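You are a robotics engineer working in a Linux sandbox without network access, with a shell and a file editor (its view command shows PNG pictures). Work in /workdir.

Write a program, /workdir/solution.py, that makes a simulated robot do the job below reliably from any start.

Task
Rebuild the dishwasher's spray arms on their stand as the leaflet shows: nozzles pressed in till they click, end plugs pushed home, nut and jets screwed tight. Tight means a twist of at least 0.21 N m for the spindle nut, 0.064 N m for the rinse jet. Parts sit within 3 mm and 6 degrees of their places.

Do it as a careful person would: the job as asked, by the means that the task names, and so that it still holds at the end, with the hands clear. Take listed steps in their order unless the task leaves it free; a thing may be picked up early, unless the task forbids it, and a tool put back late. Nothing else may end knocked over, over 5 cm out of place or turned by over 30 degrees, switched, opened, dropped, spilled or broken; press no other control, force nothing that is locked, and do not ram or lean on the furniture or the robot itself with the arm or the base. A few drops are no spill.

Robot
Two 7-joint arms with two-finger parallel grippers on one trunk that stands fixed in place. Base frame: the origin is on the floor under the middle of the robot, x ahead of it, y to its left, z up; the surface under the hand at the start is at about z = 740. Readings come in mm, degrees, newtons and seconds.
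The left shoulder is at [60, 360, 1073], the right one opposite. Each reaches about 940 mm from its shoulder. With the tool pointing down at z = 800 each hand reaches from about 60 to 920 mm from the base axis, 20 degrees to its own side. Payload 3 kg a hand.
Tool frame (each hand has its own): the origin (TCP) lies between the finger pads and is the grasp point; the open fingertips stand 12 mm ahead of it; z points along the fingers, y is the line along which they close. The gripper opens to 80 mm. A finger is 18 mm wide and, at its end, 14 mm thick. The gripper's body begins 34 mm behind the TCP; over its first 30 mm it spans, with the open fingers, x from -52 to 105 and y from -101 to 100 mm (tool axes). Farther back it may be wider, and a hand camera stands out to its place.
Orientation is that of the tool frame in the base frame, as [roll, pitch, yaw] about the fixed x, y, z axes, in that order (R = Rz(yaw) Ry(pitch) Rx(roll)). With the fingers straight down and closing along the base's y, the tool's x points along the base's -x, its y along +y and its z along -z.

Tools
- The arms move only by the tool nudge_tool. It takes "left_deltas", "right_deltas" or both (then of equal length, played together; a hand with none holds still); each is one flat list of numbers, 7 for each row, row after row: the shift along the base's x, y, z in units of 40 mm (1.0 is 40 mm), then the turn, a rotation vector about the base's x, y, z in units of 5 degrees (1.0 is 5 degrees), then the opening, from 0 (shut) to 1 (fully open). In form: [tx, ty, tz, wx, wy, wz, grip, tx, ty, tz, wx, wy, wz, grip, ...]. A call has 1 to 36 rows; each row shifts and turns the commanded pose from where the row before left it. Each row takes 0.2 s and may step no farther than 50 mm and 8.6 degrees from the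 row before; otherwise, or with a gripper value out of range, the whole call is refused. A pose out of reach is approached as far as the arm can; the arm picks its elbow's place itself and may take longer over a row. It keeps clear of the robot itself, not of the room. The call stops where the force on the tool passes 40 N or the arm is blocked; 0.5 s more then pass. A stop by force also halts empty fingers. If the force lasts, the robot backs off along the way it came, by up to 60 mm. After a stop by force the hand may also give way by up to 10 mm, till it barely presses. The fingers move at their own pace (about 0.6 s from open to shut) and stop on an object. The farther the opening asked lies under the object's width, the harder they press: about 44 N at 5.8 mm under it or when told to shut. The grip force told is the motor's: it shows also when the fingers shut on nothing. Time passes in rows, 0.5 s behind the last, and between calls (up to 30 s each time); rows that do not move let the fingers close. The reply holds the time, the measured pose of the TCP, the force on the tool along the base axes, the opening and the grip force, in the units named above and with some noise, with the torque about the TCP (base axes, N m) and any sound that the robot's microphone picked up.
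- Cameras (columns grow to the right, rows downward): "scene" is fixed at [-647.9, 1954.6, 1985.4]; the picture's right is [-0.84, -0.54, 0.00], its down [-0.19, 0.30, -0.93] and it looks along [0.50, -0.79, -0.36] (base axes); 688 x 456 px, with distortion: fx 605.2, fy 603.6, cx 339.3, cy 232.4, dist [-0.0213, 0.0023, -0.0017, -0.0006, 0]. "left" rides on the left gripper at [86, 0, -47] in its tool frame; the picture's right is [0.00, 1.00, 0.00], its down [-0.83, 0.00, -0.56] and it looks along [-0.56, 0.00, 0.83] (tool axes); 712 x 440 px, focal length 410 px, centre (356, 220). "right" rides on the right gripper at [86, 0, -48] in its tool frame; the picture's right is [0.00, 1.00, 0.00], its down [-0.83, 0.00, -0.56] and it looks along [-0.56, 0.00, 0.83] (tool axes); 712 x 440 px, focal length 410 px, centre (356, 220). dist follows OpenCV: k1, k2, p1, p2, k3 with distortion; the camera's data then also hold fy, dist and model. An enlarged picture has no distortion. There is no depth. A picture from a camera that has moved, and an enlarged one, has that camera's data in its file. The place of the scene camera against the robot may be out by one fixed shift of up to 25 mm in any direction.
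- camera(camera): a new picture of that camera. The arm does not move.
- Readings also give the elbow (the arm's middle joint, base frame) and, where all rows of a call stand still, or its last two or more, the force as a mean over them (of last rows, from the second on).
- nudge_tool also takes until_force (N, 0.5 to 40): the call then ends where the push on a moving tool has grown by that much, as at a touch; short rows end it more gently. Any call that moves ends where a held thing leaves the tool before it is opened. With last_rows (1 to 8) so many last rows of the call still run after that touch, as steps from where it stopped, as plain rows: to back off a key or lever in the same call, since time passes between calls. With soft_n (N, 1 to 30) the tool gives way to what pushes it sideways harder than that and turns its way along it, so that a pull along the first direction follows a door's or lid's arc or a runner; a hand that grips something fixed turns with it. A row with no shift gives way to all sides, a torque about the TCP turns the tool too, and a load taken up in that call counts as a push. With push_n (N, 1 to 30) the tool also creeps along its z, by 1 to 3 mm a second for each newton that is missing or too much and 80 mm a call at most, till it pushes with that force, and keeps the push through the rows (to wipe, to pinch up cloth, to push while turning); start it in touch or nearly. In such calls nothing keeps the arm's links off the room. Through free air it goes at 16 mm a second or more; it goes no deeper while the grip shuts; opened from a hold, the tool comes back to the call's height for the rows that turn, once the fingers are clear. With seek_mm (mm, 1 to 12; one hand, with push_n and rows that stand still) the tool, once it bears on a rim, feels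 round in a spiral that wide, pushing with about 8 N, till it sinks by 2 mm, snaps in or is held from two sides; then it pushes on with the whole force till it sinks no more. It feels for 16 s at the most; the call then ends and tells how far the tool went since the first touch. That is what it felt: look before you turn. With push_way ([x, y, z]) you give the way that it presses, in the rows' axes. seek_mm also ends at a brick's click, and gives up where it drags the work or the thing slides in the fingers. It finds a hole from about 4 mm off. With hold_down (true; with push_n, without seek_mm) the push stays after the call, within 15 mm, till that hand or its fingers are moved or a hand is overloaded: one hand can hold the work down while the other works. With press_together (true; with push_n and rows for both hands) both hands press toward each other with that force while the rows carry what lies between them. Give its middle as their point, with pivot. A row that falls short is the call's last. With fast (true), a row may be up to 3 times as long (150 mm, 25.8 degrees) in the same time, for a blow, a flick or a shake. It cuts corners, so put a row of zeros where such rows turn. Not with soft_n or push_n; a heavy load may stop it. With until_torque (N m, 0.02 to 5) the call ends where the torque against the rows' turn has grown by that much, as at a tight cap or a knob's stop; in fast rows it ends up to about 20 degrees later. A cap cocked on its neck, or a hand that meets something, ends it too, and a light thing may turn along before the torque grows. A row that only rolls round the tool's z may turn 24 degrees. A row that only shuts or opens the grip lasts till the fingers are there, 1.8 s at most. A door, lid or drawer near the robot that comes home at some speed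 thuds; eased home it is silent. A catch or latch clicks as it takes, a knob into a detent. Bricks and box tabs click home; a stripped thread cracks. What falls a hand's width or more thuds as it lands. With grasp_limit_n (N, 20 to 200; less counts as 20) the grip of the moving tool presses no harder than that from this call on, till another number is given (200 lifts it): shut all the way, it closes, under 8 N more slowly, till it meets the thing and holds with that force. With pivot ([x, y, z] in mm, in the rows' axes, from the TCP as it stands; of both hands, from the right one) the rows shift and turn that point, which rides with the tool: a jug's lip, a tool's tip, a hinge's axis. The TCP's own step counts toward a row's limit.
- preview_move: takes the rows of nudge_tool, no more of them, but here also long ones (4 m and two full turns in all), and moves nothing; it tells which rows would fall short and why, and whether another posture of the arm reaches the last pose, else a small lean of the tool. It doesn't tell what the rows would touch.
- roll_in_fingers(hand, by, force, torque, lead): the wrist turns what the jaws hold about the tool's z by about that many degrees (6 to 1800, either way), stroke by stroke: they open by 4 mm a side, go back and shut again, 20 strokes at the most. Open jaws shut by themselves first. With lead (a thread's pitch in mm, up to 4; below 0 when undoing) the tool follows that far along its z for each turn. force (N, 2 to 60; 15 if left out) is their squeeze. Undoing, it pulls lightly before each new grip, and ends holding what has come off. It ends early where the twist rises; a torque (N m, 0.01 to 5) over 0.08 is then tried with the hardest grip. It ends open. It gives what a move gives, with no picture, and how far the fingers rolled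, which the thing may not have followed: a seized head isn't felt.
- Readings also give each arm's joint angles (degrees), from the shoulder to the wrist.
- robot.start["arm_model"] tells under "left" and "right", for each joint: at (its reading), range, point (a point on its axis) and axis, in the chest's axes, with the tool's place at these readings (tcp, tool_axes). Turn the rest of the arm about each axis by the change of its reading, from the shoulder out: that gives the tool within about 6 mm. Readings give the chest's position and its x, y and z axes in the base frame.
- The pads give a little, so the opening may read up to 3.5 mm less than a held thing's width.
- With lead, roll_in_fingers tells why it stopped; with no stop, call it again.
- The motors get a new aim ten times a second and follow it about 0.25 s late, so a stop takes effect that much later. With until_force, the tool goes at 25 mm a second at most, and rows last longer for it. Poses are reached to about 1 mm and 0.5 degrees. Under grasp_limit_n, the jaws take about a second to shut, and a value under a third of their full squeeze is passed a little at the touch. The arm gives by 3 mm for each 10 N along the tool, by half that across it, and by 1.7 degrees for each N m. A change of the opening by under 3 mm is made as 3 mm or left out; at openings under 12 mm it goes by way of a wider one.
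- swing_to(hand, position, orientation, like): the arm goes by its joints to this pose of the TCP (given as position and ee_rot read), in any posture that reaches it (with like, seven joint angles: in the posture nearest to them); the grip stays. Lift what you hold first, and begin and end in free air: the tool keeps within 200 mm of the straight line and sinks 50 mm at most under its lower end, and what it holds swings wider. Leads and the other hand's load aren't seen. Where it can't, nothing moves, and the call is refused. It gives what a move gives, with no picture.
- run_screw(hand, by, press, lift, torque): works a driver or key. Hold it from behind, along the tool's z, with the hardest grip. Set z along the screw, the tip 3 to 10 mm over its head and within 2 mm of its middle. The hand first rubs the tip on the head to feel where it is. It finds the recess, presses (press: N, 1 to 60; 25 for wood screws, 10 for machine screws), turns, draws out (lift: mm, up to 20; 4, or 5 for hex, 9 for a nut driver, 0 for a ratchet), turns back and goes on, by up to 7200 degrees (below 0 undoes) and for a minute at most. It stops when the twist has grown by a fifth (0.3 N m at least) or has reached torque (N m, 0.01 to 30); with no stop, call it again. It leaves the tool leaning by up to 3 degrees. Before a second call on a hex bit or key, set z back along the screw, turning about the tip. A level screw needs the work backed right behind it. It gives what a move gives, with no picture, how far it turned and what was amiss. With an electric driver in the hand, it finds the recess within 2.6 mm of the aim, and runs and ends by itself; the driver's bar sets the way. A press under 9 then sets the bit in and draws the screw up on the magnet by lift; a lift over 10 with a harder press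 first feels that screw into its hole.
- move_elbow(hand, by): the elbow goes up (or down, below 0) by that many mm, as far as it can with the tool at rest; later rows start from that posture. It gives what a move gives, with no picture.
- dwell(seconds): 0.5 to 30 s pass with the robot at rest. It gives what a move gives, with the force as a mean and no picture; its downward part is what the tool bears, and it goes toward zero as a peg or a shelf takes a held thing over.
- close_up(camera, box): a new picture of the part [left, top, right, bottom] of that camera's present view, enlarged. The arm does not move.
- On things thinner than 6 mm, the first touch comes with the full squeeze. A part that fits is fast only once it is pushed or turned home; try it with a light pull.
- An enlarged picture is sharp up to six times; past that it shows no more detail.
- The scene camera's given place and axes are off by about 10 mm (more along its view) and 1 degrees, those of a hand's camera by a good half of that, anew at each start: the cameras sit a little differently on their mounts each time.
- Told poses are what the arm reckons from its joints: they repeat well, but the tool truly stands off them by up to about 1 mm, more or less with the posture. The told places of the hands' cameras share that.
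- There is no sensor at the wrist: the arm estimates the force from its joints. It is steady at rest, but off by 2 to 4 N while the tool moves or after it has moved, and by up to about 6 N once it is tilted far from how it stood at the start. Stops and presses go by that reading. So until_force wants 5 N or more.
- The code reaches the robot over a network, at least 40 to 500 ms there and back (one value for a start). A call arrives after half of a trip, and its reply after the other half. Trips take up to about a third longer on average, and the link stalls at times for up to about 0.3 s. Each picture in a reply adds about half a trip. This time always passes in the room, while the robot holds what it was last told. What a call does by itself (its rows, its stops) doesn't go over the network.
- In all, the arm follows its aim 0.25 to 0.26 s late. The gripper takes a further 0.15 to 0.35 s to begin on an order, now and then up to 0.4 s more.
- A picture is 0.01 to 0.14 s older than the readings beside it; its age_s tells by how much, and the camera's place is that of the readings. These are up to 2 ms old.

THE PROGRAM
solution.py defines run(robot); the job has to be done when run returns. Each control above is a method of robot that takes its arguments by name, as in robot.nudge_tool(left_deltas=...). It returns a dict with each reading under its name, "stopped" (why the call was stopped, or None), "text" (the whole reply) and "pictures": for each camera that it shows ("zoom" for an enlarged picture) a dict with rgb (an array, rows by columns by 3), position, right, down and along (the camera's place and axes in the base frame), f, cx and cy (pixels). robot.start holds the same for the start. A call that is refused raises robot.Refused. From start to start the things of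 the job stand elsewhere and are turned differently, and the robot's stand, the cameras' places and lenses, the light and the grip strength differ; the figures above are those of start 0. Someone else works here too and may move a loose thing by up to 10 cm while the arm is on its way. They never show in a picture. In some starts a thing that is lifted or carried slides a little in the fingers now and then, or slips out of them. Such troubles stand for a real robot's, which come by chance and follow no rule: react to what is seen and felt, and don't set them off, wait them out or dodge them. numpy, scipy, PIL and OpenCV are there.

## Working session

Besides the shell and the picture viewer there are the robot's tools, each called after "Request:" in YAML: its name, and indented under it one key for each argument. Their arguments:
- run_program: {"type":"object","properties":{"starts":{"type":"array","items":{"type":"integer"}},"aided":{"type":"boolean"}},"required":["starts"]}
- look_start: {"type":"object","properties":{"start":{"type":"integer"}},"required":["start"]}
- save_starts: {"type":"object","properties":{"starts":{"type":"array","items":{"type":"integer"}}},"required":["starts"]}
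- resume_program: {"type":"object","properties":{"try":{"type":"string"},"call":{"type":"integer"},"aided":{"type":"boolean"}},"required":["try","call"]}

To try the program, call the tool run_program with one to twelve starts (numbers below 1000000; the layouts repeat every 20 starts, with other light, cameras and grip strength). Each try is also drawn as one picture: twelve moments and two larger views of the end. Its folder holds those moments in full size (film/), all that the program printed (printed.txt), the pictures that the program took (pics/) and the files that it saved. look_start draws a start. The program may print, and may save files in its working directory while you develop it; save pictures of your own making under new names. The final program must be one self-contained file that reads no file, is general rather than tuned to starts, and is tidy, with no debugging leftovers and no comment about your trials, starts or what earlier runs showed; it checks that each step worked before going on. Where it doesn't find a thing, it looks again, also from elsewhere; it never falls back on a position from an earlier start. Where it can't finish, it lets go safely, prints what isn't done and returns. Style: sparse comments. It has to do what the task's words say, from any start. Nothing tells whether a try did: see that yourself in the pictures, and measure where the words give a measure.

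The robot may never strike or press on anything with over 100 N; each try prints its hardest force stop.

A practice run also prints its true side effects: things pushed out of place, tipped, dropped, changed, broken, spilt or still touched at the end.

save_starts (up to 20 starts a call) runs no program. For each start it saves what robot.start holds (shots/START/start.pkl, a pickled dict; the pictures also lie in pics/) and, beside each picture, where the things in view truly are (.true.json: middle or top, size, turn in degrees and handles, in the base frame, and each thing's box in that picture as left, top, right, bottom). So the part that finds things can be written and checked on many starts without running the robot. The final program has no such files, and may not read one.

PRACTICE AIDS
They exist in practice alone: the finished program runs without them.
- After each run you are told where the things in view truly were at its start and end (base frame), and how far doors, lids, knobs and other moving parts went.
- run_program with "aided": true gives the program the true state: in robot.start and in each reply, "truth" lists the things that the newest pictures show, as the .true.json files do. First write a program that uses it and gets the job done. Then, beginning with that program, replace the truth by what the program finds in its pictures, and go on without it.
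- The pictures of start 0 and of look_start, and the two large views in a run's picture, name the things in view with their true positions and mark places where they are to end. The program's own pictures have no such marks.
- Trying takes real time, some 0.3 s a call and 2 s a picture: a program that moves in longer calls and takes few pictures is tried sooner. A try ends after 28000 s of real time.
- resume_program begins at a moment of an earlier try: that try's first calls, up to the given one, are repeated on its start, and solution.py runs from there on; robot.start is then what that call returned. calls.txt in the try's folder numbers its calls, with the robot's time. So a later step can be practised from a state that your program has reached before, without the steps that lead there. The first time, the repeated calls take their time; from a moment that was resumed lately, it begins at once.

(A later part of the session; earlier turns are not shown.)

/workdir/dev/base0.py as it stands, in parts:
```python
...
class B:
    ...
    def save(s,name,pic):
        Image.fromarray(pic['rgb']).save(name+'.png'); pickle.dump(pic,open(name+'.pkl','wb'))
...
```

```bash
mkdir -p /workdir/src; cd /workdir; cat > src/a_geom.py <<'EOF'
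"""Rebuilds the dishwasher's spray arms on their stand with two arms and their hand cameras."""
import itertools

import cv2
import numpy as np
from scipy.optimize import least_squares
from scipy.spatial.transform import Rotation

EX, EY, EZ = np.eye(3)
DOWN = np.diag([-1.0, 1.0, -1.0])


# ---------------------------------------------------------------- geometry

def vec(*v):
    return np.array(v, float)


def norm(v):
    return float(np.linalg.norm(v))


def unit(v):
    v = np.asarray(v, float)
    return v / np.maximum(np.linalg.norm(v, axis=-1, keepdims=True), 1e-9)


def turn(w):
    return Rotation.from_rotvec(np.asarray(w, float), degrees=True).as_matrix()


def turn_of(R):
    return Rotation.from_matrix(R).as_rotvec(degrees=True)


def rx(a):
    return turn(EX * a)


def ry(a):
    return turn(EY * a)


def rz(a):
    return turn(EZ * a)


def wrap(a, period=360.0):
    return (a + period / 2) % period - period / 2


def heading(v):
    return float(np.degrees(np.arctan2(v[1], v[0])))


def angle(a, b):
    return float(np.degrees(np.arccos(np.clip(unit(a) @ unit(b), -1, 1))))


def swing(a, b):
    """The smallest rotation that takes direction a to b."""
    axis = np.cross(a, b)
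    if norm(axis) < 1e-9:
        axis = np.cross(a, EX if abs(unit(a)[0]) < 0.9 else EY)
    return turn(unit(axis) * angle(a, b))


class Pose:
    def __init__(self, p=(0, 0, 0), R=None):
        self.p = np.array(p, float)
        self.R = np.eye(3) if R is None else np.array(R, float)

    def __matmul__(self, other):
        return Pose(self(other.p), self.R @ other.R)

    def __call__(self, points):
        return np.asarray(points, float) @ self.R.T + self.p

    def inv(self):
        return Pose(-self.R.T @ self.p, self.R.T)

    def shifted(self, d):
        return Pose(self.p + d, self.R)

    def nudged(self, x):
        return Pose(self.p + x[:3], turn(x[3:]) @ self.R)

    def toward(self, other, share):
        return self.nudged(share * self.gap(other))

    def gap(self, other):
        return np.r_[other.p - self.p, turn_of(other.R @ self.R.T)]

    @property
    def yaw(self):
        return heading(self.R[:, 0])


class Shape:
    """A rigid body as convex solids (they hide things) and the edges that a picture shows."""

    def __init__(self):
        self.solids, self.lines, self.rings, self.cones = [], [], [], []
        self.corners = np.zeros((0, 3))

    def _solid(self, normals, offsets, corners):
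        self.solids.append((np.array(normals, float), np.array(offsets, float)))
        self.corners = np.r_[self.corners, corners]

    def line(self, a, b, n1=EZ, n2=EZ, fillet=0.0):
        self.lines.append((vec(*a), vec(*b), vec(*n1), vec(*n2), fillet))
        return self

    def loop(self, points):
        for a, b in zip(points, points[1:] + points[:1]):
            self.line(a, b)
        return self

    def ring(self, radius, z, at=(0, 0)):
        self.rings.append((vec(*at, z), radius))
        return self

    def box(self, size, z, at=(0, 0), fillet=0.0, edges='tsb'):
        """A block standing on height z; edges picks its top, side and bottom edges."""
        half = vec(*size) / 2
        mid = vec(*at, z + half[2])
        normals = np.r_[np.eye(3), -np.eye(3)]
        signs = np.array(list(itertools.product((-1, 1), repeat=3)))
        self._solid(normals, np.r_[half, half] + normals @ mid - 0.35 * fillet, mid + signs * half)
        core = half - fillet
        for k, i, j in ((0, 1, 2), (1, 0, 2), (2, 0, 1)):
            for si, sj in itertools.product((-1, 1), repeat=2):
                if ('s' if k == 2 else 't' if sj > 0 else 'b') in edges:
                    n1, n2, along = si * np.eye(3)[i], sj * np.eye(3)[j], np.eye(3)[k] * core[k]
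                    c = mid + n1 * core[i] + n2 * core[j]
                    self.line(c - along, c + along, n1, n2, fillet)
        return self

    def lathe(self, profile, faint=()):
        """A convex round body from (radius, z) pairs, bottom to top; faint rims are not looked for."""
        a = np.arange(24) * np.pi / 12
        around = np.c_[np.cos(a), np.sin(a), 0 * a]
        normals, offsets = [-EZ, EZ], [-profile[0][1], profile[-1][1]]
        for (r0, z0), (r1, z1) in zip(profile, profile[1:]):
            n = unit(around * (z1 - z0) + EZ * (r0 - r1))
            normals += list(n)
            offsets += list(np.sum(n * (around * r0 * 0.985 + EZ * z0), 1))
            self.cones.append((r0, z0, r1, z1))
        self._solid(normals, offsets, np.vstack([around[::2] * r + EZ * z for r, z in profile]))
        for k, (r, z) in enumerate(profile):
            if k not in faint:
                self.ring(r, z)
        return self

    def hexagon(self, flats, z0, z1):
        sides = np.array([rz(60 * k) @ EX for k in range(6)])
        tips = [rz(30) @ n * flats / np.sqrt(3) for n in sides]
        self._solid(np.r_[sides, [-EZ, EZ]], [flats / 2] * 6 + [-z0, z1],
                    [t + EZ * z for t in tips for z in (z0, z1)])
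        for z in (z0, z1):
            self.loop([t + EZ * z for t in tips])
        for t in tips:
            self.line(t + EZ * z0, t + EZ * z1)
        return self

    def hides(self, eye, points, margin=0.08):
        hidden = np.zeros(len(points), bool)
        for normals, offsets in self.solids:
            out = normals @ eye - offsets + margin
            rate = (points - eye) @ normals.T
            t = -out / np.where(np.abs(rate) < 1e-9, 1e-9, rate)
            enter = np.where(rate < 0, t, 0).max(1)
            leave = np.where(rate >= 0, t, 1).min(1)
            hidden |= np.maximum(enter, 0) < np.minimum(leave, 1)
        return hidden

    def edges(self, eye, step):
        """Points and tangents of the edges that can be seen from eye, in the shape's frame."""
        points, tangents = [], []

        def straight(a, b):
            n = max(1, int(min(norm(b - a) / step, 40)))
            points.append(a + np.outer((np.arange(n) + 1) / (n + 1), b - a))
            tangents.append(np.tile(unit(b - a), (n, 1)))

        for a, b, n1, n2, fillet in self.lines:
            out = n1 * 0
            if fillet:
                f1, f2 = n1 @ (eye - a), n2 @ (eye - a)
                out = fillet * unit(n1 + n2 if f1 * f2 > 0 else n1 * abs(f2) + n2 * abs(f1))
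            straight(a + out, b + out)
        for centre, r in self.rings:
            n = int(np.clip(6.28 * r / step, 10, 90))
            a = np.arange(n) * 2 * np.pi / n
            points.append(centre + r * np.c_[np.cos(a), np.sin(a), 0 * a])
            tangents.append(np.c_[-np.sin(a), np.cos(a), 0 * a])
        for r0, z0, r1, z1 in self.cones:
            c = (r0 + (r1 - r0) * (eye[2] - z0) / (z1 - z0)) / max(norm(eye[:2]), 1e-6)
            if abs(c) < 0.95 and z1 - z0 > 0.8 * step:
                for side in (-1, 1):
                    a = np.arctan2(eye[1], eye[0]) + side * np.arccos(c)
                    way = vec(np.cos(a), np.sin(a), 0)
                    straight(way * r0 + EZ * z0, way * r1 + EZ * z1)
        points, tangents = np.vstack(points), np.vstack(tangents)
        seen = ~self.hides(eye, points)
        return points[seen], tangents[seen]
EOF
cat > src/c_fit.py <<'EOF'
# ---------------------------------------------------------------- pictures

class View:
    """A picture with the pose of its camera, and the things that may stand in the way."""

    def __init__(self, picture, tool, mount, blockers=()):
        self.rgb = np.asarray(picture['rgb'], np.uint8)
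        self.f, self.centre = picture['f'], vec(picture['cx'], picture['cy']) - 0.5
        self.size = vec(*self.rgb.shape[1::-1])
        self.tool, self.camera, self.blockers = tool, tool @ mount, list(blockers)
        self.tone = cv2.GaussianBlur(np.log(self.rgb.astype(np.float32) + 25), (0, 0), 0.9)
        self._slopes = None

    def project(self, points):
        q = (np.asarray(points) - self.camera.p) @ self.camera.R
        return self.centre + self.f * q[..., :2] / np.maximum(q[..., 2:], 1.0)

    def inside(self, uv, border=3):
        return np.all((uv >= border) & (uv < self.size - border), -1)

    def at_height(self, uv, z):
        d = (np.asarray(uv, float) - self.centre) / self.f @ self.camera.R[:, :2].T + self.camera.R[:, 2]
        return self.camera.p + d * ((z - self.camera.p[2]) / np.minimum(d[..., 2:], -0.05))

    def scale(self, point):
        """Pixels for each mm at that point."""
        return self.f / max((point - self.camera.p) @ self.camera.R[:, 2], 1.0)

    def shows(self, points, blockers=()):
        seen = self.inside(self.project(points))
        for shape, pose in self.blockers + list(blockers):
            back = pose.inv()
            seen &= ~shape.hides(back(self.camera.p), back(points))
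        return seen

    def read(self, image, uv):
        uv = np.asarray(uv, np.float32)
        flat = uv.reshape(-1, 2)
        padded = np.zeros((-(-max(len(flat), 1) // 512) * 512, 2), np.float32)
        padded[:len(flat)] = flat
        got = cv2.remap(image, padded.reshape(-1, 512, 2), None, cv2.INTER_LINEAR, borderMode=cv2.BORDER_REPLICATE)
        return got.reshape(len(padded), -1)[:len(flat)].reshape(uv.shape[:-1] + image.shape[2:])

    def slopes(self, blur):
        """Edge directions as doubled angles, so that both polarities count alike."""
        if self._slopes is None:
            smooth = cv2.GaussianBlur(self.tone, (0, 0), 0.7)
            gx, gy = (cv2.Sobel(smooth, cv2.CV_32F, *d, scale=1 / 8) for d in ((1, 0), (0, 1)))
            xx, yy, xy = (gx * gx).mean(2), (gy * gy).mean(2), (gx * gy).mean(2)
            self._slopes = np.dstack([xx - yy, 2 * xy]) / (xx + yy + 0.015 ** 2)[..., None]
        return cv2.GaussianBlur(self._slopes, (0, 0), blur) * np.float32(np.hypot(1, blur / 2))

    def outline(self, shape, pose, blockers=(), spacing=6.0):
        """The shape's visible edge points and tangents, in its own frame."""
        points, tangents = shape.edges(pose.inv()(self.camera.p), spacing / self.scale(pose.p))
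        seen = self.shows(pose(points), blockers)
        return points[seen], tangents[seen]

    def normals(self, points, tangents):
        uv = self.project(points)
        along = unit(self.project(points + 0.1 * tangents) - uv)
        return uv, along[..., ::-1] * vec(-1, 1)

    def nearest_edges(self, uv, normal, reach):
        """For each point the offset along its normal to the likeliest edge, and that edge's strength."""
        span = int(np.ceil(2.2 * reach)) + 2
        steps = np.arange(-span, span + 1)
        line = uv[:, None] + steps[:, None] * normal[:, None]
        side = normal[:, None, ::-1] * vec(1, -1)
        profile = sum(self.read(self.tone, line + k * side) for k in (-2, 0, 2)) / 3
        slope = np.sqrt(np.mean((profile[:, 2:] - profile[:, :-2]) ** 2, 2)) / 2
        left, mid, right = slope[:, :-2], slope[:, 1:-1], slope[:, 2:]
        steps = steps[2:-2]
        strength = mid / (mid + 0.015) * ((mid >= left) & (mid > right) & (mid > 0.005))
        best = np.argmax(strength * np.exp(-0.5 * (steps / reach) ** 2), 1)
        left, mid, right, strength = (a[np.arange(len(uv)), best] for a in (left, mid, right, strength))
        return steps[best] + 0.5 * (right - left) / np.maximum(2 * mid - left - right, 1e-6) * (strength > 0), strength


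class Match:
    """Edge points of a shape, paired with the picture's edges."""

    def __init__(self, view, shape, pose, reach, blockers=()):
        self.view, self.reach = view, reach
        self.points, tangents = view.outline(shape, pose, blockers)
        uv, self.normal = view.normals(pose(self.points), tangents @ pose.R.T)
        self.offset, self.strength = view.nearest_edges(uv, self.normal, reach)
        self.uv = uv + self.offset[:, None] * self.normal
        self.weight = np.sqrt(self.strength)

    def misses(self, pose):
        return np.sum((self.view.project(pose(self.points)) - self.uv) * self.normal, 1)

    def agreement(self, tolerance):
        return self.strength * np.exp(-0.5 * (self.offset / tolerance) ** 2)


def slide(views, shape, pose, offsets, yaws=(0,), grain=1.0, blockers=()):
    """Scores the shape's edges at every shift and yaw; gives an array, yaws by shifts."""
    score, count = np.zeros((len(yaws), len(offsets))), np.zeros((len(yaws), 1))
    for view in views:
        scale = view.scale(pose.p)
        field = view.slopes(max(0.7, 0.6 * grain * scale))
        for k, yaw in enumerate(yaws):
            turned = Pose(pose.p, rz(yaw) @ pose.R)
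            points, tangents = view.outline(shape, turned, blockers, max(5.0, 1.5 * grain * scale))
            points, tangents = (a[::1 + len(a) // 160] for a in (points, tangents))
            if len(points):
                _, n = view.normals(turned(points), tangents @ turned.R.T)
                doubled = np.c_[n[:, 0] ** 2 - n[:, 1] ** 2, 2 * n[:, 0] * n[:, 1]]
                uv = view.project(turned(points) + offsets[:, None])
                score[k] += np.sum(np.sum(view.read(field, uv) * doubled, 2) * view.inside(uv), 1)
                count[k] += len(points)
    return score / np.maximum(count, 8)


def grid(spans, step, axes=np.eye(3)):
    ticks = [np.arange(-round(s / step), round(s / step) + 1) * step for s in spans]
    return np.stack(np.meshgrid(*ticks), -1).reshape(-1, 3) @ axes.T


def fit(views, shape, pose, slack, reach=1.0, blockers=(), axes=np.eye(3)):
    """Draws a pose onto the pictures' edges. slack is its leeway in mm and degrees along axes.

    Gives the pose and a quality from 0 to 1."""
    basis = np.kron(np.eye(2), axes) * np.asarray(slack, float)
    x = np.zeros(6)
    for share in (1.0, 0.7, 0.45, 0.3, 0.2, 0.15):
        now = pose.nudged(basis @ x)
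        matches = [Match(v, shape, now, max(1.3, reach * share * v.scale(now.p)), blockers) for v in views]
        if sum(len(m.points) for m in matches) < 8:
            return pose, 0.0
        weight = np.concatenate([m.weight / m.reach for m in matches])

        def misses(y):
            return np.concatenate([m.misses(pose.nudged(basis @ y)) for m in matches])

        reaches = np.concatenate([np.full(len(m.points), m.reach) for m in matches])
        for _ in range(3):
            r = misses(x)
            J = np.column_stack([(misses(x + 0.01 * e) - r) / 0.01 if s else 0 * r for e, s in zip(np.eye(6), slack)])
            w = (weight / (1 + (r / reaches) ** 2)) ** 2 / 4
            x = x - np.linalg.solve(J.T @ (J * w[:, None]) + np.eye(6), J.T @ (w * r) + x)
    pose = pose.nudged(basis @ x)
    return pose, quality(views, shape, pose, blockers)


def quality(views, shape, pose, blockers=()):
    scores = []
    for view in views:
        tolerance = max(1.0, 0.25 * view.scale(pose.p))
        scores += list(Match(view, shape, pose, tolerance, blockers).agreement(tolerance))
    return float(np.sum(scores) / max(len(scores), 20))
EOF
cat > dev/lib.py <<'EOF'
import glob,pickle,json,sys,os,time
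import numpy as np, cv2
from PIL import Image
np.set_printoptions(suppress=True,linewidth=220,precision=2)
for f in sorted(glob.glob('/workdir/src/*.py')): exec(compile(open(f).read(),f,'exec'))
def draw(view,items,sc=1,blockers=()):
    im=cv2.resize(view.rgb,None,fx=sc,fy=sc,interpolation=cv2.INTER_CUBIC).copy()
    for shape,pose in items:
        P,T=view.outline(shape,pose,blockers,spacing=4)
        for u in view.project(pose(P)):
            cv2.circle(im,tuple(int(round(x*16)) for x in (u+.5)*sc-.5),12,(0,255,255) if 1 else 0,-1,cv2.LINE_AA,4)
    return im
def mont(ims,cols,name='/tmp/m.png',sc=1,flip=True):
    ims=[cv2.resize(i[::-1,::-1] if flip else i,None,fx=sc,fy=sc,interpolation=cv2.INTER_AREA) for i in ims]
    h=max(i.shape[0] for i in ims);w=max(i.shape[1] for i in ims)
    W=np.zeros((h*-(-len(ims)//cols),w*cols,3),np.uint8)
    for k,i in enumerate(ims): W[k//cols*h:k//cols*h+i.shape[0],k%cols*w:k%cols*w+i.shape[1]]=i
    Image.fromarray(W).save(name)
EOF
cat > dev/t1.py <<'EOF'
exec(open('/workdir/dev/lib.py').read())
MOUNT=Pose([85.8,0,-47.5],np.array([[0,1,0],[-.8268,0,-.5625],[-.5625,0,.8268]]).T)
def told(pic):
    C=np.array([pic['right'],pic['down'],pic['along']]).T
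    return Pose(pic['position'],Rotation.from_matrix(C).as_matrix())@MOUNT.inv()
def stand(t=6,bz=26,br=20,sr=5,top=107,cx=100,seat=30,cw=10,cl=52,ear=40):
    s=Shape().box((260,110,t),0,fillet=.5,edges='t')
    s.lathe([(br,t),(br,bz)]).lathe([(sr,bz),(sr,top-1),(sr-1,top)],faint=[0,1])
    for k in(-1,1):
        s.box((cw,cl,seat-t),t,(k*cx,0),edges='sb')
        for j in(-1,1): s.box((cw,6,ear-seat),seat,(k*cx,j*(cl/2-3)),edges='ts')
    return s
if __name__=='__main__':
    O=pickle.load(open('/workdir/runs/005_start0/calib.pkl','rb'))
    vs=[View(o['pic'],told(o['pic']),MOUNT) for o in O if o['kind']=='stand' and o['hand']=='right']
    S=stand(); P=Pose([547,-85,740],rz(-95))
    ims=[]
    for v in vs:
        sc=slide([v],S,P,grid((12,12,0),1.5),grain=1.5); p=P.shifted(grid((12,12,0),1.5)[sc.argmax()])
        p,q=fit([v],S,p,[5,5,5,1,1,1],2); print(P.gap(p),q)
        ims.append(draw(v,[(S,p)]))
    mont(ims,3)
EOF
python3 dev/t1.py
```

```text
[-4.84 -1.82 -6.64 -0.15  0.1  -0.25] 0.6823240844691457
[-2.03  0.27 -0.74 -0.64 -0.1  -0.31] 0.45155405554000505
[ 0.47 -1.97 -7.63 -0.4   0.1  -0.32] 0.6473039592596422
[ 6.04 -4.1  -0.44 -0.54  0.6  -0.26] 0.44989059144370197
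[-5.26  2.09 -1.31  0.26 -0.07 -0.09] 0.3883333819746398
[-4.71 -6.21 -1.61  0.57  1.    0.17] 0.34152408187944244
```

View /tmp/m.png

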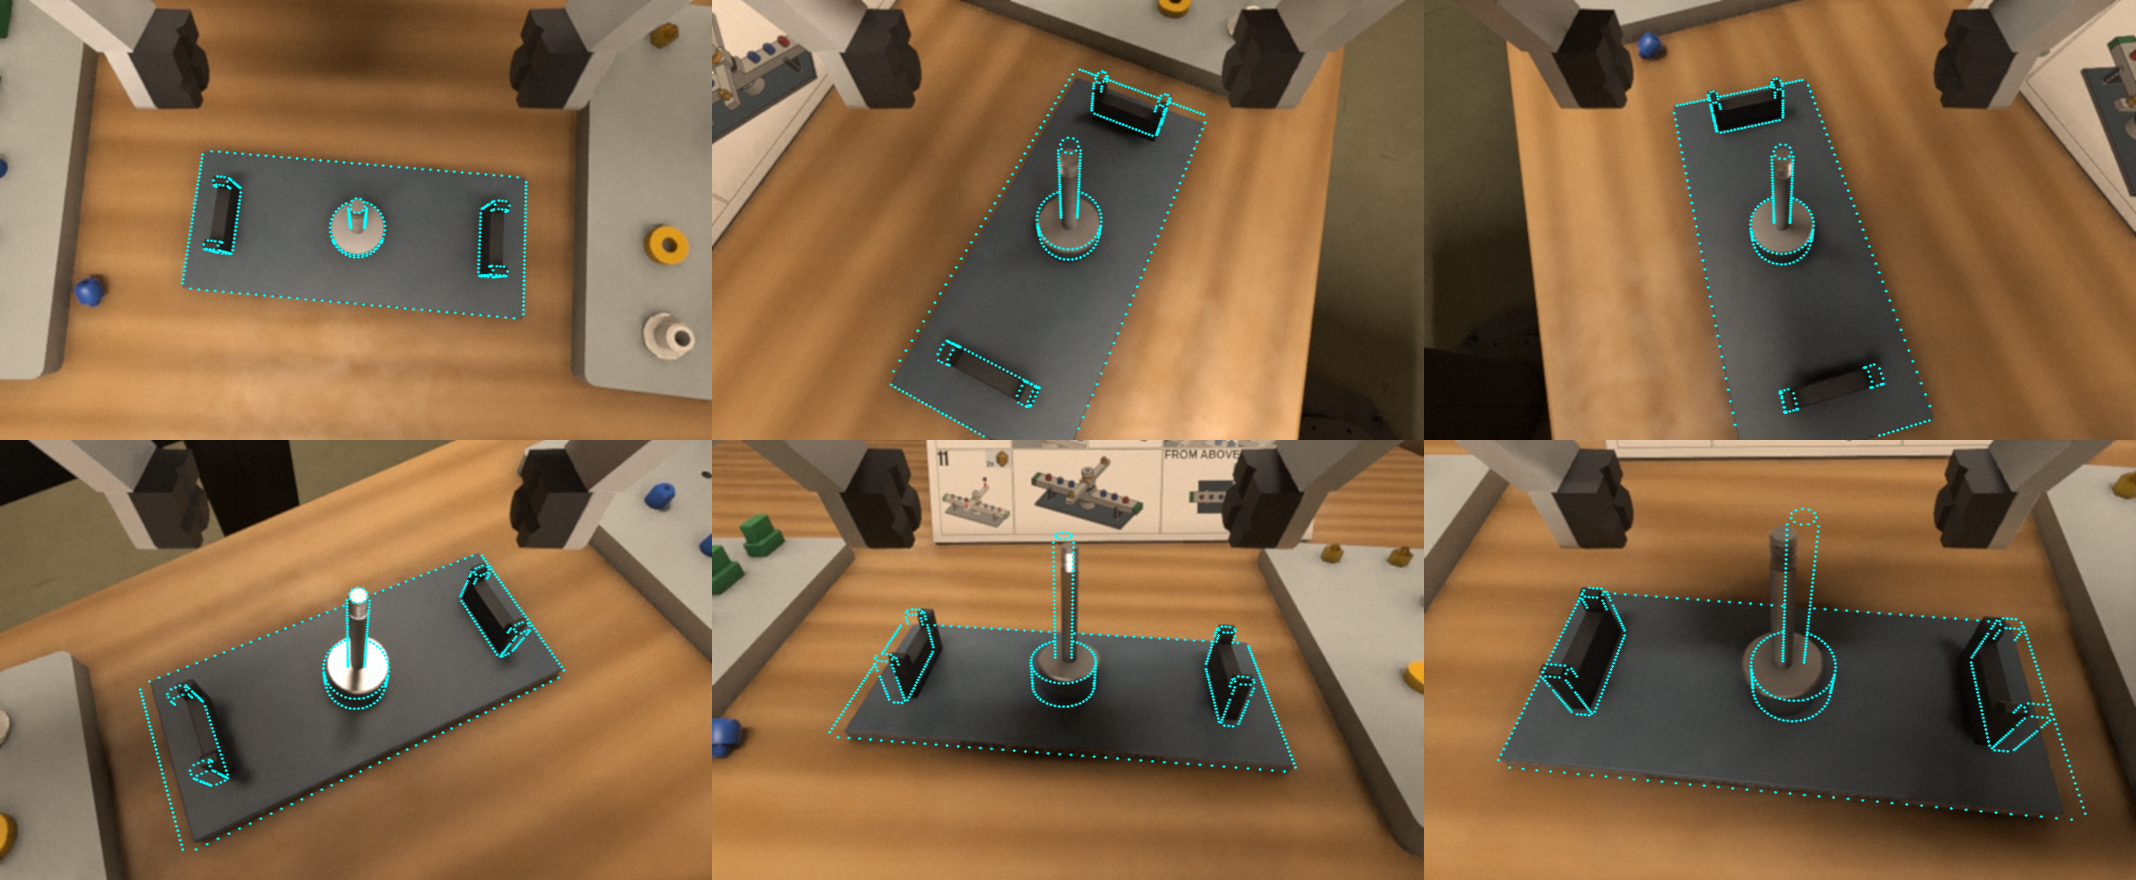

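```bash
cd /workdir; cat >> src/c_fit.py <<'EOF'


def home_in(views, shape, pose, spans, grain, yaw_span=0.0, blockers=(), axes=np.eye(3), down_to=0.8):
    """Searches the shifts (and yaws) round a pose, from coarse to fine."""
    reach = np.linalg.norm(shape.corners[:, :2], axis=1).max()
    spans = np.asarray(spans, float)
    while True:
        step = np.degrees(grain / reach)
        yaws = np.arange(-round(yaw_span / step), round(yaw_span / step) + 1) * step
        offsets = grid(spans, grain, axes)
        score = slide(views, shape, pose, offsets, yaws, grain, blockers)
        k, j = np.unravel_index(score.argmax(), score.shape)
        pose = Pose(pose.p + offsets[j], rz(yaws[k]) @ pose.R)
        if grain <= down_to:
            return pose
        spans, yaw_span, grain = np.minimum(spans, 1.5 * grain), min(yaw_span, step), grain / 2
EOF
cat >> dev/lib.py <<'EOF'
from scipy.spatial import cKDTree
MOUNT=Pose([85.8,0,-47.5],Rotation.from_matrix(np.array([[0,1,0],[-.8268,0,-.5625],[-.5625,0,.8268]]).T).as_matrix())
def told(pic):
    C=np.array([pic['right'],pic['down'],pic['along']]).T
    return Pose(pic['position'],Rotation.from_matrix(C).as_matrix())@MOUNT.inv()
def tune(make,params,free,obs,reaches=(1.5,1,.6,.4,.3),slack=(5,5,5,2,2,2),blockers=()):
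    """obs: list of [views, pose]; refits poses and params in turn-free joint ICP"""
    params=dict(params)
    for reach in reaches:
        S=make(**params); J=[];R=[];W=[]
        n=len(free); N=n+6*len(obs)
        Ss=[make(**{**params,k:params[k]+.05}) for k in free]
        for i,(views,pose) in enumerate(obs):
            for v in views:
                m=Match(v,S,pose,max(1.3,reach*v.scale(pose.p)),blockers)
                if len(m.points)==0: continue
                j=np.zeros((len(m.points),N)); r=m.misses(pose)
                for a,e in enumerate(np.eye(6)): j[:,n+6*i+a]=(m.misses(pose.nudged(.01*e))-r)/.01
                uv=v.project(pose(m.points))
                for a,s2 in enumerate(Ss):
                    P,T=v.outline(s2,pose,blockers); u2,n2=v.normals(pose(P),T@pose.R.T)
                    d,k=cKDTree(np.c_[P]).query(m.points)
                    j[:,a]=np.where(d<.15,np.sum((u2[k]-uv)*m.normal,1)/.05,0)
                J.append(j);R.append(r);W.append((m.weight/m.reach/(1+(r/m.reach)**2))**2)
        J=np.vstack(J);R=np.concatenate(R);W=np.concatenate(W)
        pr=np.r_[np.ones(n)/4,np.tile(1/np.maximum(np.array(slack,float),1e-3)**2,len(obs))]
        H=J.T@(J*W[:,None])+np.diag(pr); x=-np.linalg.solve(H,J.T@(W*R))
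        for a,k in enumerate(free): params[k]+=x[a]
        for i,o in enumerate(obs): o[1]=o[1].nudged(x[n+6*i:n+6*i+6])
    sd=np.sqrt(np.diag(np.linalg.inv(H)))
    print({k:(round(float(params[k]),2),round(float(sd[a]),2)) for a,k in enumerate(free)})
    return params
EOF
cat > dev/t1.py <<'EOF'
exec(open('/workdir/dev/lib.py').read())
def stand(t=6,bz=26,br=20,sr=5,top=107,cx=100,seat=30,cw=10,cl=52,ear=40,ew=4):
    s=Shape().box((260,110,t),0,fillet=.5,edges='tb')
    s.lathe([(br,t),(br,bz-1),(br-1,bz)],faint=[2]).lathe([(sr,bz),(sr,top-1),(sr-1,top)],faint=[0,1])
    for k in(-1,1):
        s.box((cw,cl,seat-t),t,(k*cx,0),edges='sb')
        for j in(-1,1):
            s.box((cw,ew,ear-seat),seat,(k*cx,j*(cl/2-ew/2)),edges='ts')
            s.line((k*cx+j*cw/2,-17,seat),(k*cx+j*cw/2,17,seat))
    return s
if __name__=='__main__':
    obs=[];ims=[];S=stand()
    for st,x,y,yaw in((0,547,-85,-95),(3,484,77,81),(6,595,-25,9)):
      O=pickle.load(open(f'/workdir/runs/005_start{st}/calib.pkl','rb'))
      vs=[View(o['pic'],told(o['pic']),MOUNT) for o in O if o['kind']=='stand']
      P=Pose([x,y,740],rz(yaw))
      for v in vs:
        t=time.time()
        p=home_in([v],S,P,(14,14,14),3,1.5)
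        p,q=fit([v],S,p,[3,3,3,1,1,1],1.5); print(P.gap(p),round(q,2),round(time.time()-t,2))
        obs.append([[v],p])
    par=dict(t=6,bz=26,br=20,sr=5,top=107,cx=100,seat=30,cw=10,cl=52,ear=40,ew=4)
    par=tune(stand,par,[k for k in par if k!='top'],obs,reaches=(2,2,1.5,1,1,.6,.6,.6))
    mont([draw(o[0][0],[(stand(**par),o[1])],2)[140:780,200:1224] for o in (obs[4],obs[5],obs[11],obs[26])],2)
EOF
python3 dev/t1.py
```

```text
[-4.83 -1.83 -6.71 -0.15  0.09 -0.26] 0.7 0.17
[-2.28  0.88 -7.51  0.26  0.34 -0.34] 0.66 0.17
[ 0.48 -2.01 -7.75 -0.29  0.04 -0.3 ] 0.65 0.16
[ 1.49  0.24 -7.47 -0.2  -0.42 -0.34] 0.59 0.17
[ 2.58 -1.66 -7.17 -0.14  0.23 -0.4 ] 0.59 0.16
[ 0.13 -1.3  -7.18 -0.1   0.44 -0.3 ] 0.54 0.17
[-1.47 -1.33  6.81 -0.19 -0.26 -0.54] 0.74 0.15
[-2.22  1.96  5.95 -0.11  0.11 -0.63] 0.7 0.15
[ 1.11 -2.09  5.91 -0.03 -0.03 -0.63] 0.74 0.17
[ 2.41 -0.51  5.8   0.09  0.02 -0.61] 0.71 0.15
[-2.98  0.79  4.61  0.01 -0.15 -0.51] 0.68 0.16
[-2.79  0.87  5.29 -0.04  0.22 -0.53] 0.61 0.17
[-2.34  2.22 19.56 -0.52 -0.14 -0.57] 0.72 0.17
[ 1.18  6.72 18.72 -0.02  0.41 -0.69] 0.69 0.17
[-4.96 -5.31 17.87 -0.35 -0.16 -0.67] 0.69 0.17
[ 4.52 -6.52 18.37  0.06 -0.16 -0.62] 0.63 0.16
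[-12.18   3.16  14.13   0.     0.11  -0.65] 0.63 0.17
[-8.55  3.56 17.05 -0.19  0.23 -0.61] 0.61 0.18
[-2.3  -1.16 15.31 -0.38 -0.43 -0.29] 0.72 0.15
[-2.55  5.19 14.33 -0.26  0.2  -0.32] 0.66 0.17
[-0.11 -5.18 13.89  0.05 -0.09 -0.37] 0.69 0.17
[ 5.75 -2.94 14.3   0.11  0.04 -0.33] 0.68 0.16
[-8.37  1.34 10.85 -0.07 -0.23 -0.3 ] 0.66 0.16
[-6.52  1.85 12.87 -0.18 -0.03 -0.3 ] 0.63 0.18
[ 1.31 -4.45 -0.06 -0.28 -0.75 -0.32] 0.72 0.16
[-1.77 -3.62  0.08 -0.29  0.19 -0.46] 0.67 0.17
[ 3.7  -0.82 -0.15  0.16 -0.25 -0.52] 0.63 0.17
[ 0.77  2.29 -0.16  0.44  0.42 -0.65] 0.61 0.17
[ 3.82 -4.28  0.03 -0.26 -0.61 -0.54] 0.69 0.17
[ 2.11 -4.13 -0.36 -0.28 -0.57 -0.53] 0.7 0.15
[-0.28 -2.92 -2.82 -0.13 -0.15 -0.41] 0.74 0.15
[-2.29 -3.6  -2.09  0.21  0.23 -0.47] 0.69 0.17
[ 2.21  1.18 -2.52 -0.12  0.1  -0.55] 0.66 0.17
[ 0.34  3.72 -2.42 -0.16 -0.02 -0.44] 0.64 0.17
[ 3.75 -2.63 -1.26 -0.03 -0.02 -0.44] 0.7 0.17
[ 1.63 -2.42 -2.19  0.06  0.08 -0.33] 0.68 0.18
{'t': (7.05, 0.1), 'bz': (27.33, 0.11), 'br': (19.74, 0.03), 'sr': (4.92, 0.02), 'cx': (100.35, 0.03), 'seat': (30.66, 0.1), 'cw': (9.48, 0.04), 'cl': (51.58, 0.06), 'ear': (42.14, 0.1), 'ew': (4.44, 0.06)}
```

View /tmp/m.png

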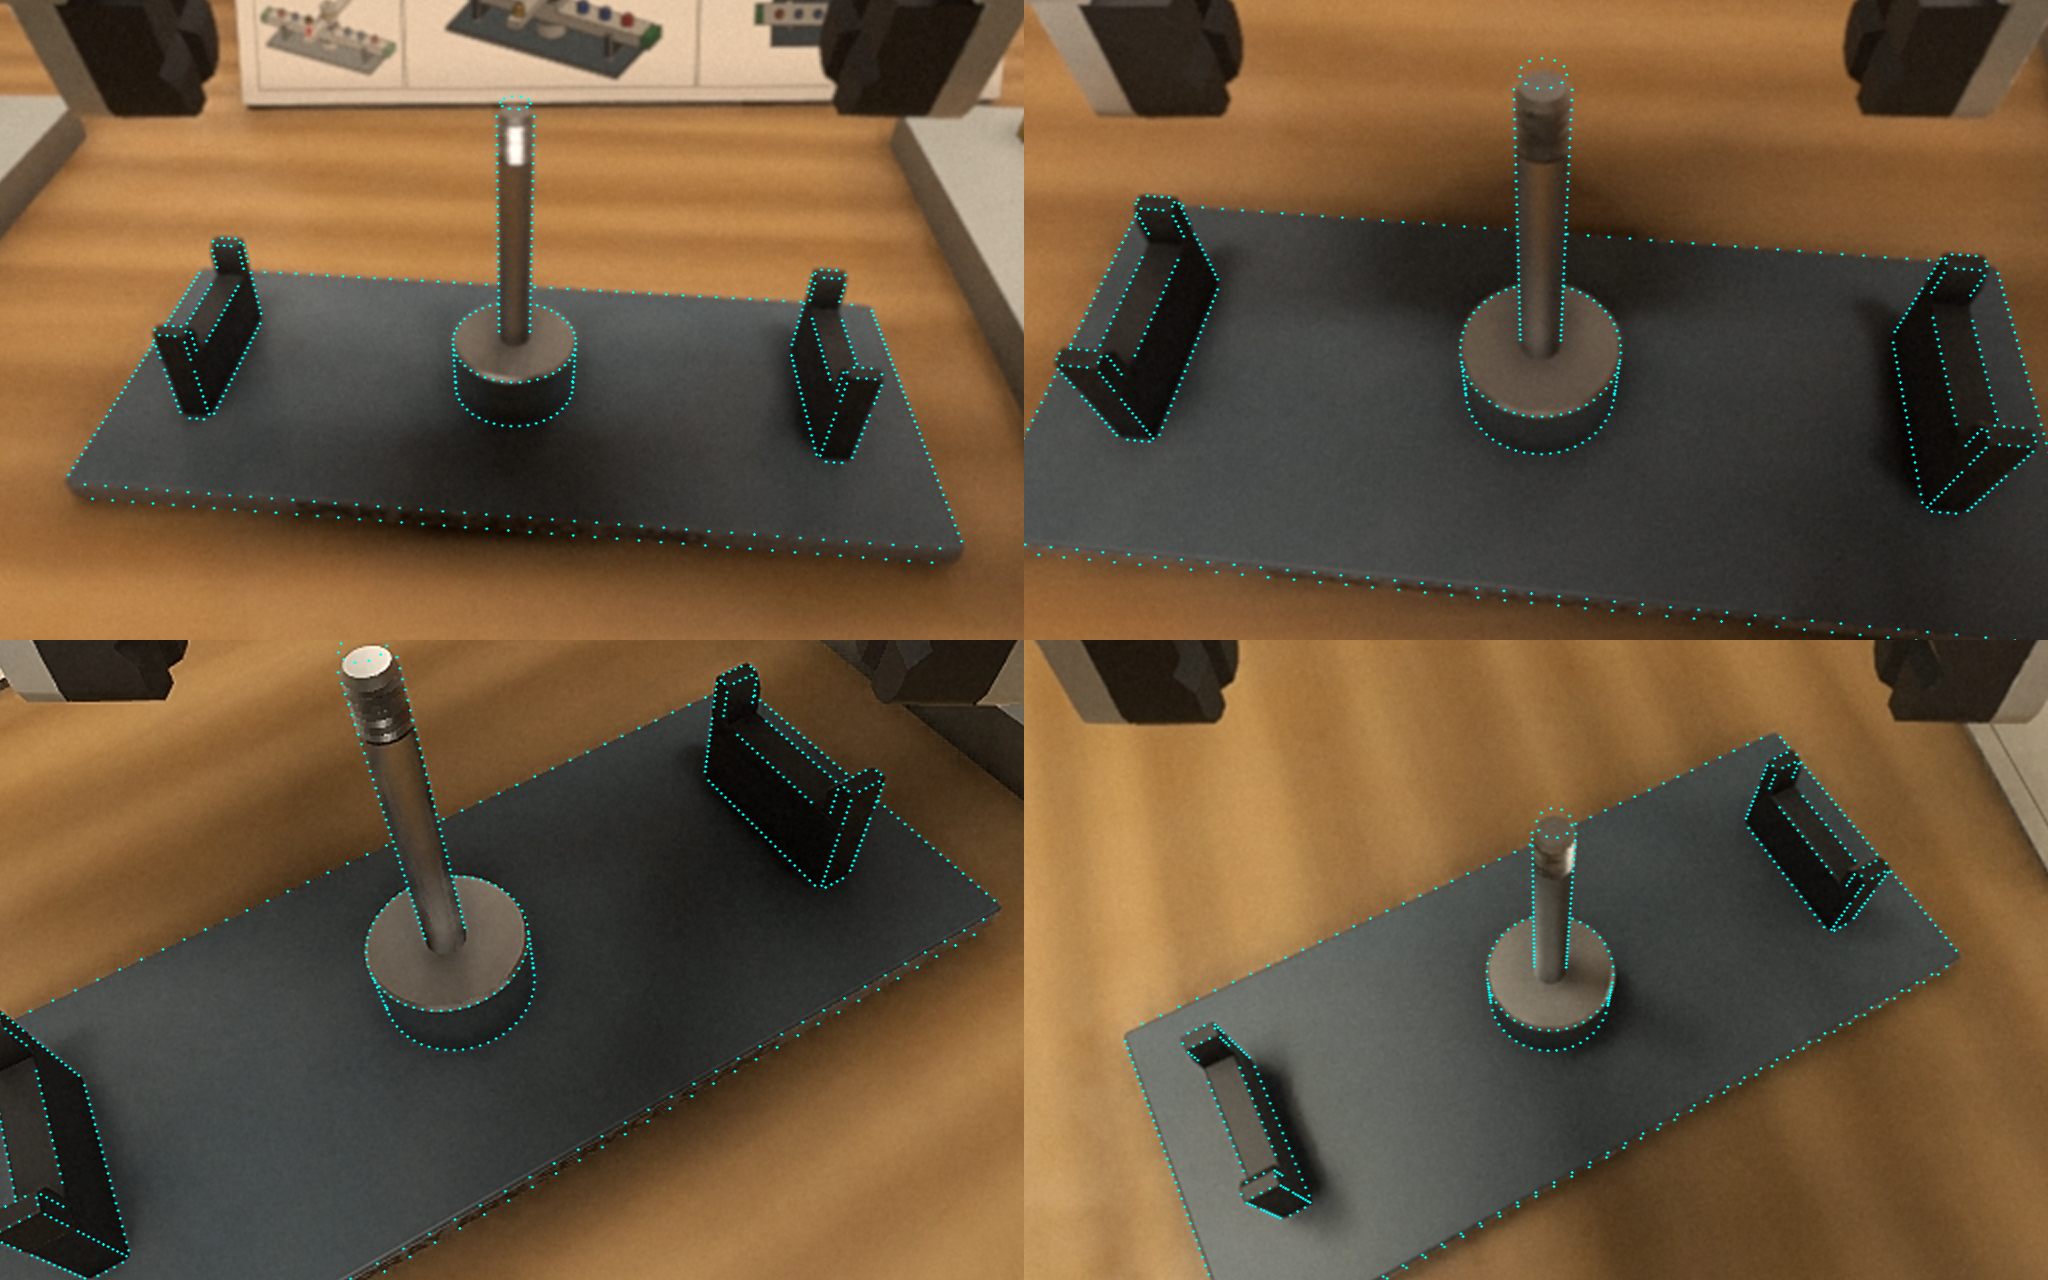

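```bash
cd /workdir; cat > dev/t1.py <<'EOF'
exec(open('/workdir/dev/lib.py').read())
def stand(t=8,bz=28,br=20,sr=5,top=106,cx=100,seat=32,cw=10,cl=52,ear=42,ew=4.4,fil=1,f2=.6,pb=0):
    s=Shape().box((260,110,t-pb),pb,fillet=fil,edges='tb')
    s.lathe([(br,t),(br,bz-.5),(br-.5,bz)],faint=[2]).lathe([(sr,bz),(sr,top-.7),(sr-.7,top)],faint=[0,1])
    for k in(-1,1):
        s.box((cw,cl,seat-t),t,(k*cx,0),edges='s',fillet=f2)
        for j in(-1,1):
            s.box((cw,ew,ear-seat),seat,(k*cx,j*(cl/2-ew/2)),edges='t',fillet=f2)
            s.line((k*cx+j*(cw/2-f2),-17,seat-f2),(k*cx+j*(cw/2-f2),17,seat-f2),j*EX,EZ,f2)
            s.line((k*cx+j*cw/2,-23,t),(k*cx+j*cw/2,23,t))
    return s
def bundle(vs,poses,S,focal=False,show=True):
    P0=poses[0]; x=np.zeros(13)
    ms=[Match(v,S,p,1.5) for v,p in zip(vs,poses)]
    def res(x):
        P=P0.nudged(np.r_[x[6:12]]); M=MOUNT.nudged(x[:6]); out=[]
        for m in ms:
            m.view.camera=m.view.tool@M; m.view.f=409.8*(1+x[12]/100*focal)
            out.append(m.misses(P)*m.weight)
        return np.concatenate(out+[x*.01])
    r=least_squares(res,x,loss='soft_l1',f_scale=.5); x=r.x; res(x)
    P=P0.nudged(x[6:12])
    per=[P.gap(fit([v],S,P,[3,3,3,1e-3,1e-3,1e-3],1)[0])[:3] for v in vs]
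    if show: print('mount',x[:6],'f',x[12].round(2),'P',P.p,turn_of(P.R@rz(-P.yaw)),round(P.yaw,2),'rms',np.sqrt(np.mean(r.fun**2)).round(2),'per',np.abs(per).max(0))
    for v in vs: v.f=409.8
    return MOUNT.nudged(x[:6]),P
if __name__=='__main__':
    obs=[];ims=[];S=stand();groups=[]
    for st,x,y,yaw in((0,547,-85,-95),(2,674,-88,174),(3,484,77,81),(6,595,-25,9)):
      O=pickle.load(open(f'/workdir/runs/005_start{st}/calib.pkl','rb'))
      for h in('right','left'):
        oo=[o for o in O if o['kind']=='stand' and o['hand']==h]
        vs=[View(o['pic'],told(o['pic']),MOUNT) for o in oo]
        P=Pose([x,y,740],rz(yaw)); g=[]
        for v in vs:
            p=home_in([v],S,P,(20,20,24),4,1.5)
            p,q=fit([v],S,p,[3,3,3,1,1,1],1.5)
            obs.append([[v],p]); g.append(obs[-1])
        groups.append((st,h,oo,g))
    par=dict(t=8,bz=28,br=20,sr=5,top=106,cx=100,seat=32,cw=10,cl=52,ear=42,ew=4.4,fil=1,f2=.6,pb=0)
    par=tune(stand,par,[k for k in par if k not in('t','f2')],obs,reaches=(2,2,1.5,1,1,.6,.6,.6))
    S=stand(**par)
    for st,h,oo,g in groups:
        print(st,h); vs=[o[0][0] for o in g]; ps=[o[1] for o in g]
        def reset(alt):
            for v,o in zip(vs,oo):
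                v.tool=told(o['pic']); v.camera=v.tool@MOUNT
        reset(0); bundle(vs,ps,S); reset(0); bundle(vs,ps,S,True); reset(0)
        for v,o in zip(vs,oo): v.tool=Pose(o['last'][h+'_position'],v.tool.R)
        bundle(vs,ps,S)
EOF
python3 dev/t1.py
```

```text
{'bz': (27.47, 0.08), 'br': (19.71, 0.02), 'sr': (4.87, 0.02), 'top': (104.75, 0.09), 'cx': (100.1, 0.04), 'seat': (31.43, 0.06), 'cw': (9.73, 0.03), 'cl': (51.76, 0.06), 'ear': (42.92, 0.07), 'ew': (4.65, 0.06), 'fil': (1.6, 0.11), 'pb': (0.42, 0.12)}
0 right
mount [ 1.52  0.29 -9.14 -0.09 -0.35 -0.28] f 0.0 P [546.6  -85.18 741.25] [-0.03  0.02 -0.  ] -95.07 rms 0.71 per [0.18 0.13 0.15]
mount [ 1.07  0.28 -8.74 -0.1  -0.32 -0.28] f -0.28 P [546.6  -85.17 741.32] [-0.03  0.02 -0.  ] -95.07 rms 0.71 per [0.09 0.13 0.14]
mount [ 1.58  0.62 -8.65 -0.09 -0.37 -0.1 ] f 0.0 P [546.74 -84.75 741.14] [-0.02  0.   -0.  ] -95.24 rms 0.72 per [0.15 0.16 0.21]
0 left
mount [-3.32  0.41  1.41 -0.02  0.16 -0.47] f 0.0 P [547.22 -84.29 742.26] [-0.02  0.   -0.  ] -95.15 rms 0.63 per [0.12 0.4  0.21]
mount [-3.38  0.42  1.46 -0.02  0.16 -0.46] f -0.04 P [547.22 -84.29 742.28] [-0.02  0.   -0.  ] -95.16 rms 0.63 per [0.1  0.4  0.24]
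mount [-2.71  0.46  1.48 -0.08  0.03 -0.33] f 0.0 P [546.89 -84.73 741.77] [-0.01 -0.04  0.  ] -95.29 rms 0.63 per [0.19 0.42 0.23]
2 right
mount [12.15  4.95 -9.77 -0.19  0.14  0.69] f 0.0 P [673.46 -87.67 741.32] [ 0.07 -0.02  0.  ] 173.95 rms 0.63 per [0.18 0.22 0.42]
mount [11.86  4.97 -9.5  -0.2   0.15  0.7 ] f -0.19 P [673.46 -87.68 741.42] [ 0.07 -0.02  0.  ] 173.94 rms 0.63 per [0.19 0.21 0.39]
mount [11.54  5.65 -8.47 -0.22  0.1   0.91] f 0.0 P [673.64 -88.15 741.83] [ 0.08 -0.03  0.  ] 173.73 rms 0.63 per [0.21 0.2  0.28]
2 left
mount [ 4.02 -0.53  5.13 -0.65 -0.17 -0.2 ] f 0.0 P [673.5  -87.89 742.67] [ 0.11  0.05 -0.  ] 173.95 rms 0.72 per [0.28 0.37 0.47]
mount [ 4.26 -0.4   4.8  -0.66 -0.17 -0.12] f 0.18 P [673.43 -87.92 742.63] [ 0.13  0.06 -0.  ] 173.88 rms 0.72 per [0.25 0.35 0.44]
mount [ 4.19 -0.72  5.   -0.61 -0.2  -0.38] f 0.0 P [673.68 -87.22 742.04] [ 0.07  0.03 -0.  ] 174.12 rms 0.74 per [0.22 0.41 0.21]
3 right
mount [-8.92 -5.98 14.88 -0.07 -0.13 -1.  ] f 0.0 P [484.32  76.57 741.04] [-0.15 -0.04  0.  ] 81.31 rms 0.61 per [0.22 0.11 0.32]
mount [-8.83 -5.98 14.78 -0.07 -0.14 -1.  ] f 0.07 P [484.32  76.57 741.02] [-0.15 -0.04  0.  ] 81.31 rms 0.61 per [0.21 0.11 0.31]
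mount [-9.09 -6.07 14.68 -0.07 -0.07 -0.98] f 0.0 P [484.29  77.09 741.47] [-0.15 -0.02  0.  ] 81.29 rms 0.59 per [0.18 0.07 0.18]
3 left
mount [-8.65 -1.72  8.04  0.05  0.27 -1.27] f 0.0 P [484.8   77.64 742.87] [-0.21  0.    0.  ] 81.92 rms 0.68 per [0.26 0.41 0.11]
mount [-8.49 -1.73  7.88  0.05  0.26 -1.27] f 0.11 P [484.79  77.64 742.84] [-0.21  0.    0.  ] 81.92 rms 0.68 per [0.26 0.41 0.16]
mount [-8.3  -0.84  8.56 -0.01  0.2  -0.83] f 0.0 P [484.45  77.33 741.63] [-0.16 -0.03  0.  ] 81.48 rms 0.63 per [0.37 0.26 0.27]
6 right
mount [-0.8   2.29 -4.61 -0.26  0.66  0.12] f 0.0 P [595.48 -26.22 741.63] [-0.04  0.11  0.  ] 8.37 rms 0.69 per [0.2  0.12 0.36]
mount [-0.45  2.3  -4.87 -0.26  0.64  0.13] f 0.22 P [595.48 -26.22 741.49] [-0.04  0.11  0.  ] 8.37 rms 0.69 per [0.18 0.13 0.32]
mount [-0.53  2.52 -4.38 -0.31  0.63  0.22] f 0.0 P [595.12 -25.75 741.93] [ 0.02  0.09 -0.  ] 8.24 rms 0.7 per [0.21 0.15 0.33]
6 left
mount [ 2.6   0.95 -7.69 -0.17  0.23 -0.32] f 0.0 P [594.34 -24.73 743.85] [ 0.08  0.19 -0.  ] 8.82 rms 0.89 per [0.32 0.71 0.31]
mount [ 3.07  1.01 -8.26 -0.18  0.22 -0.28] f 0.35 P [594.32 -24.73 743.74] [ 0.08  0.2  -0.  ] 8.78 rms 0.89 per [0.32 0.75 0.39]
mount [ 3.09  1.99 -7.33 -0.18  0.14  0.03] f 0.0 P [594.69 -25.24 742.62] [ 0.08  0.15 -0.  ] 8.47 rms 0.88 per [0.34 0.69 0.35]
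```

```bash
cd /workdir; cat > dev/t2.py <<'EOF'
__name__='x'
exec(open('/workdir/dev/t1.py').read())
S=stand(t=10,bz=29.5,br=19.75,sr=4.9,top=106.8,seat=33.5,cw=9.8,cl=51.8,ear=45,ew=4.6,fil=1.6,pb=.4)
def fingers(w,x0=8.8,z0=-5.5,z1=12,y1=9,y2=13.5,xb=-8.8,zt=12):
    s=Shape()
    for k in(-1,1):
        a,b,c=k*(w/2+1.5),k*(w/2+y1),k*(w/2+y2)
        s.line((x0,b,z0+1),(x0,b,z1-3))
        s.line((x0,a,z0),(x0,b-k*2,z0))
        s.line((x0-1,a,zt),(x0-1,b,zt))
        s.line((xb,a,z0),(xb,b-k*2,z0))
    return s
cal={}
for st,x,y,yaw in((0,547,-85,-95),(2,674,-88,174),(3,484,77,81),(6,595,-25,9)):
      O=pickle.load(open(f'/workdir/runs/005_start{st}/calib.pkl','rb'))
      for h in('right','left'):
        oo=[o for o in O if o['kind']=='stand' and o['hand']==h]
        vs=[View(o['pic'],Pose(o['last'][h+'_position'],told(o['pic']).R),MOUNT) for o in oo]
        P=Pose([x,y,740],rz(yaw)); ps=[]
        for v in vs:
            p=home_in([v],S,P,(20,20,24),4,1.5)
            ps.append(fit([v],S,p,[3,3,3,1,1,1],1.5)[0])
        M,P=bundle(vs,ps,S); cal[st,h]=M
pickle.dump({k:(m.p,m.R) for k,m in cal.items()},open('/tmp/cal.pkl','wb'))
ims=[]
for (st,h),M in cal.items():
    O=pickle.load(open(f'/workdir/runs/005_start{st}/calib.pkl','rb'))
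    for o in [o for o in O if o['kind']=='fing' and o['hand']==h][::2]:
        v=View(o['pic'],Pose(),M); ims.append(draw(v,[(fingers(o['last'][h+'_width']),Pose())]))
mont(ims,4,sc=.65)
EOF
python3 dev/t2.py
```

```text
mount [ 1.57  0.66 -8.31 -0.08 -0.39 -0.1 ] f 0.0 P [546.75 -84.74 738.88] [-0.03 -0.02  0.  ] -95.21 rms 0.82 per [0.2  0.14 0.21]
mount [-2.76  0.39  1.77 -0.07  0.02 -0.37] f 0.0 P [546.87 -84.73 739.53] [-0.02 -0.03  0.  ] -95.26 rms 0.72 per [0.3  0.44 0.25]
mount [11.4   5.62 -9.08 -0.21  0.15  0.91] f 0.0 P [673.64 -88.19 740.3 ] [ 0.06 -0.02  0.  ] 173.74 rms 0.62 per [0.15 0.12 0.15]
mount [ 4.22 -0.63  4.61 -0.57 -0.19 -0.42] f 0.0 P [673.72 -87.19 740.41] [ 0.03  0.02 -0.  ] 174.18 rms 0.74 per [0.18 0.29 0.25]
mount [-8.98 -6.04 14.34 -0.07 -0.06 -0.96] f 0.0 P [484.28  77.08 739.81] [-0.15 -0.    0.  ] 81.27 rms 0.64 per [0.16 0.1  0.24]
mount [-8.31 -0.85  8.04  0.    0.24 -0.84] f 0.0 P [484.43  77.29 740.05] [-0.16  0.01  0.  ] 81.47 rms 0.68 per [0.36 0.35 0.2 ]
mount [-0.61  2.5  -4.53 -0.3   0.65  0.21] f 0.0 P [595.11 -25.77 740.02] [ 0.01  0.1  -0.  ] 8.27 rms 0.73 per [0.25 0.14 0.34]
mount [ 2.96  2.16 -7.9  -0.18  0.2   0.08] f 0.0 P [594.68 -25.21 741.04] [ 0.09  0.15 -0.  ] 8.44 rms 0.9 per [0.2  0.77 0.27]
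```

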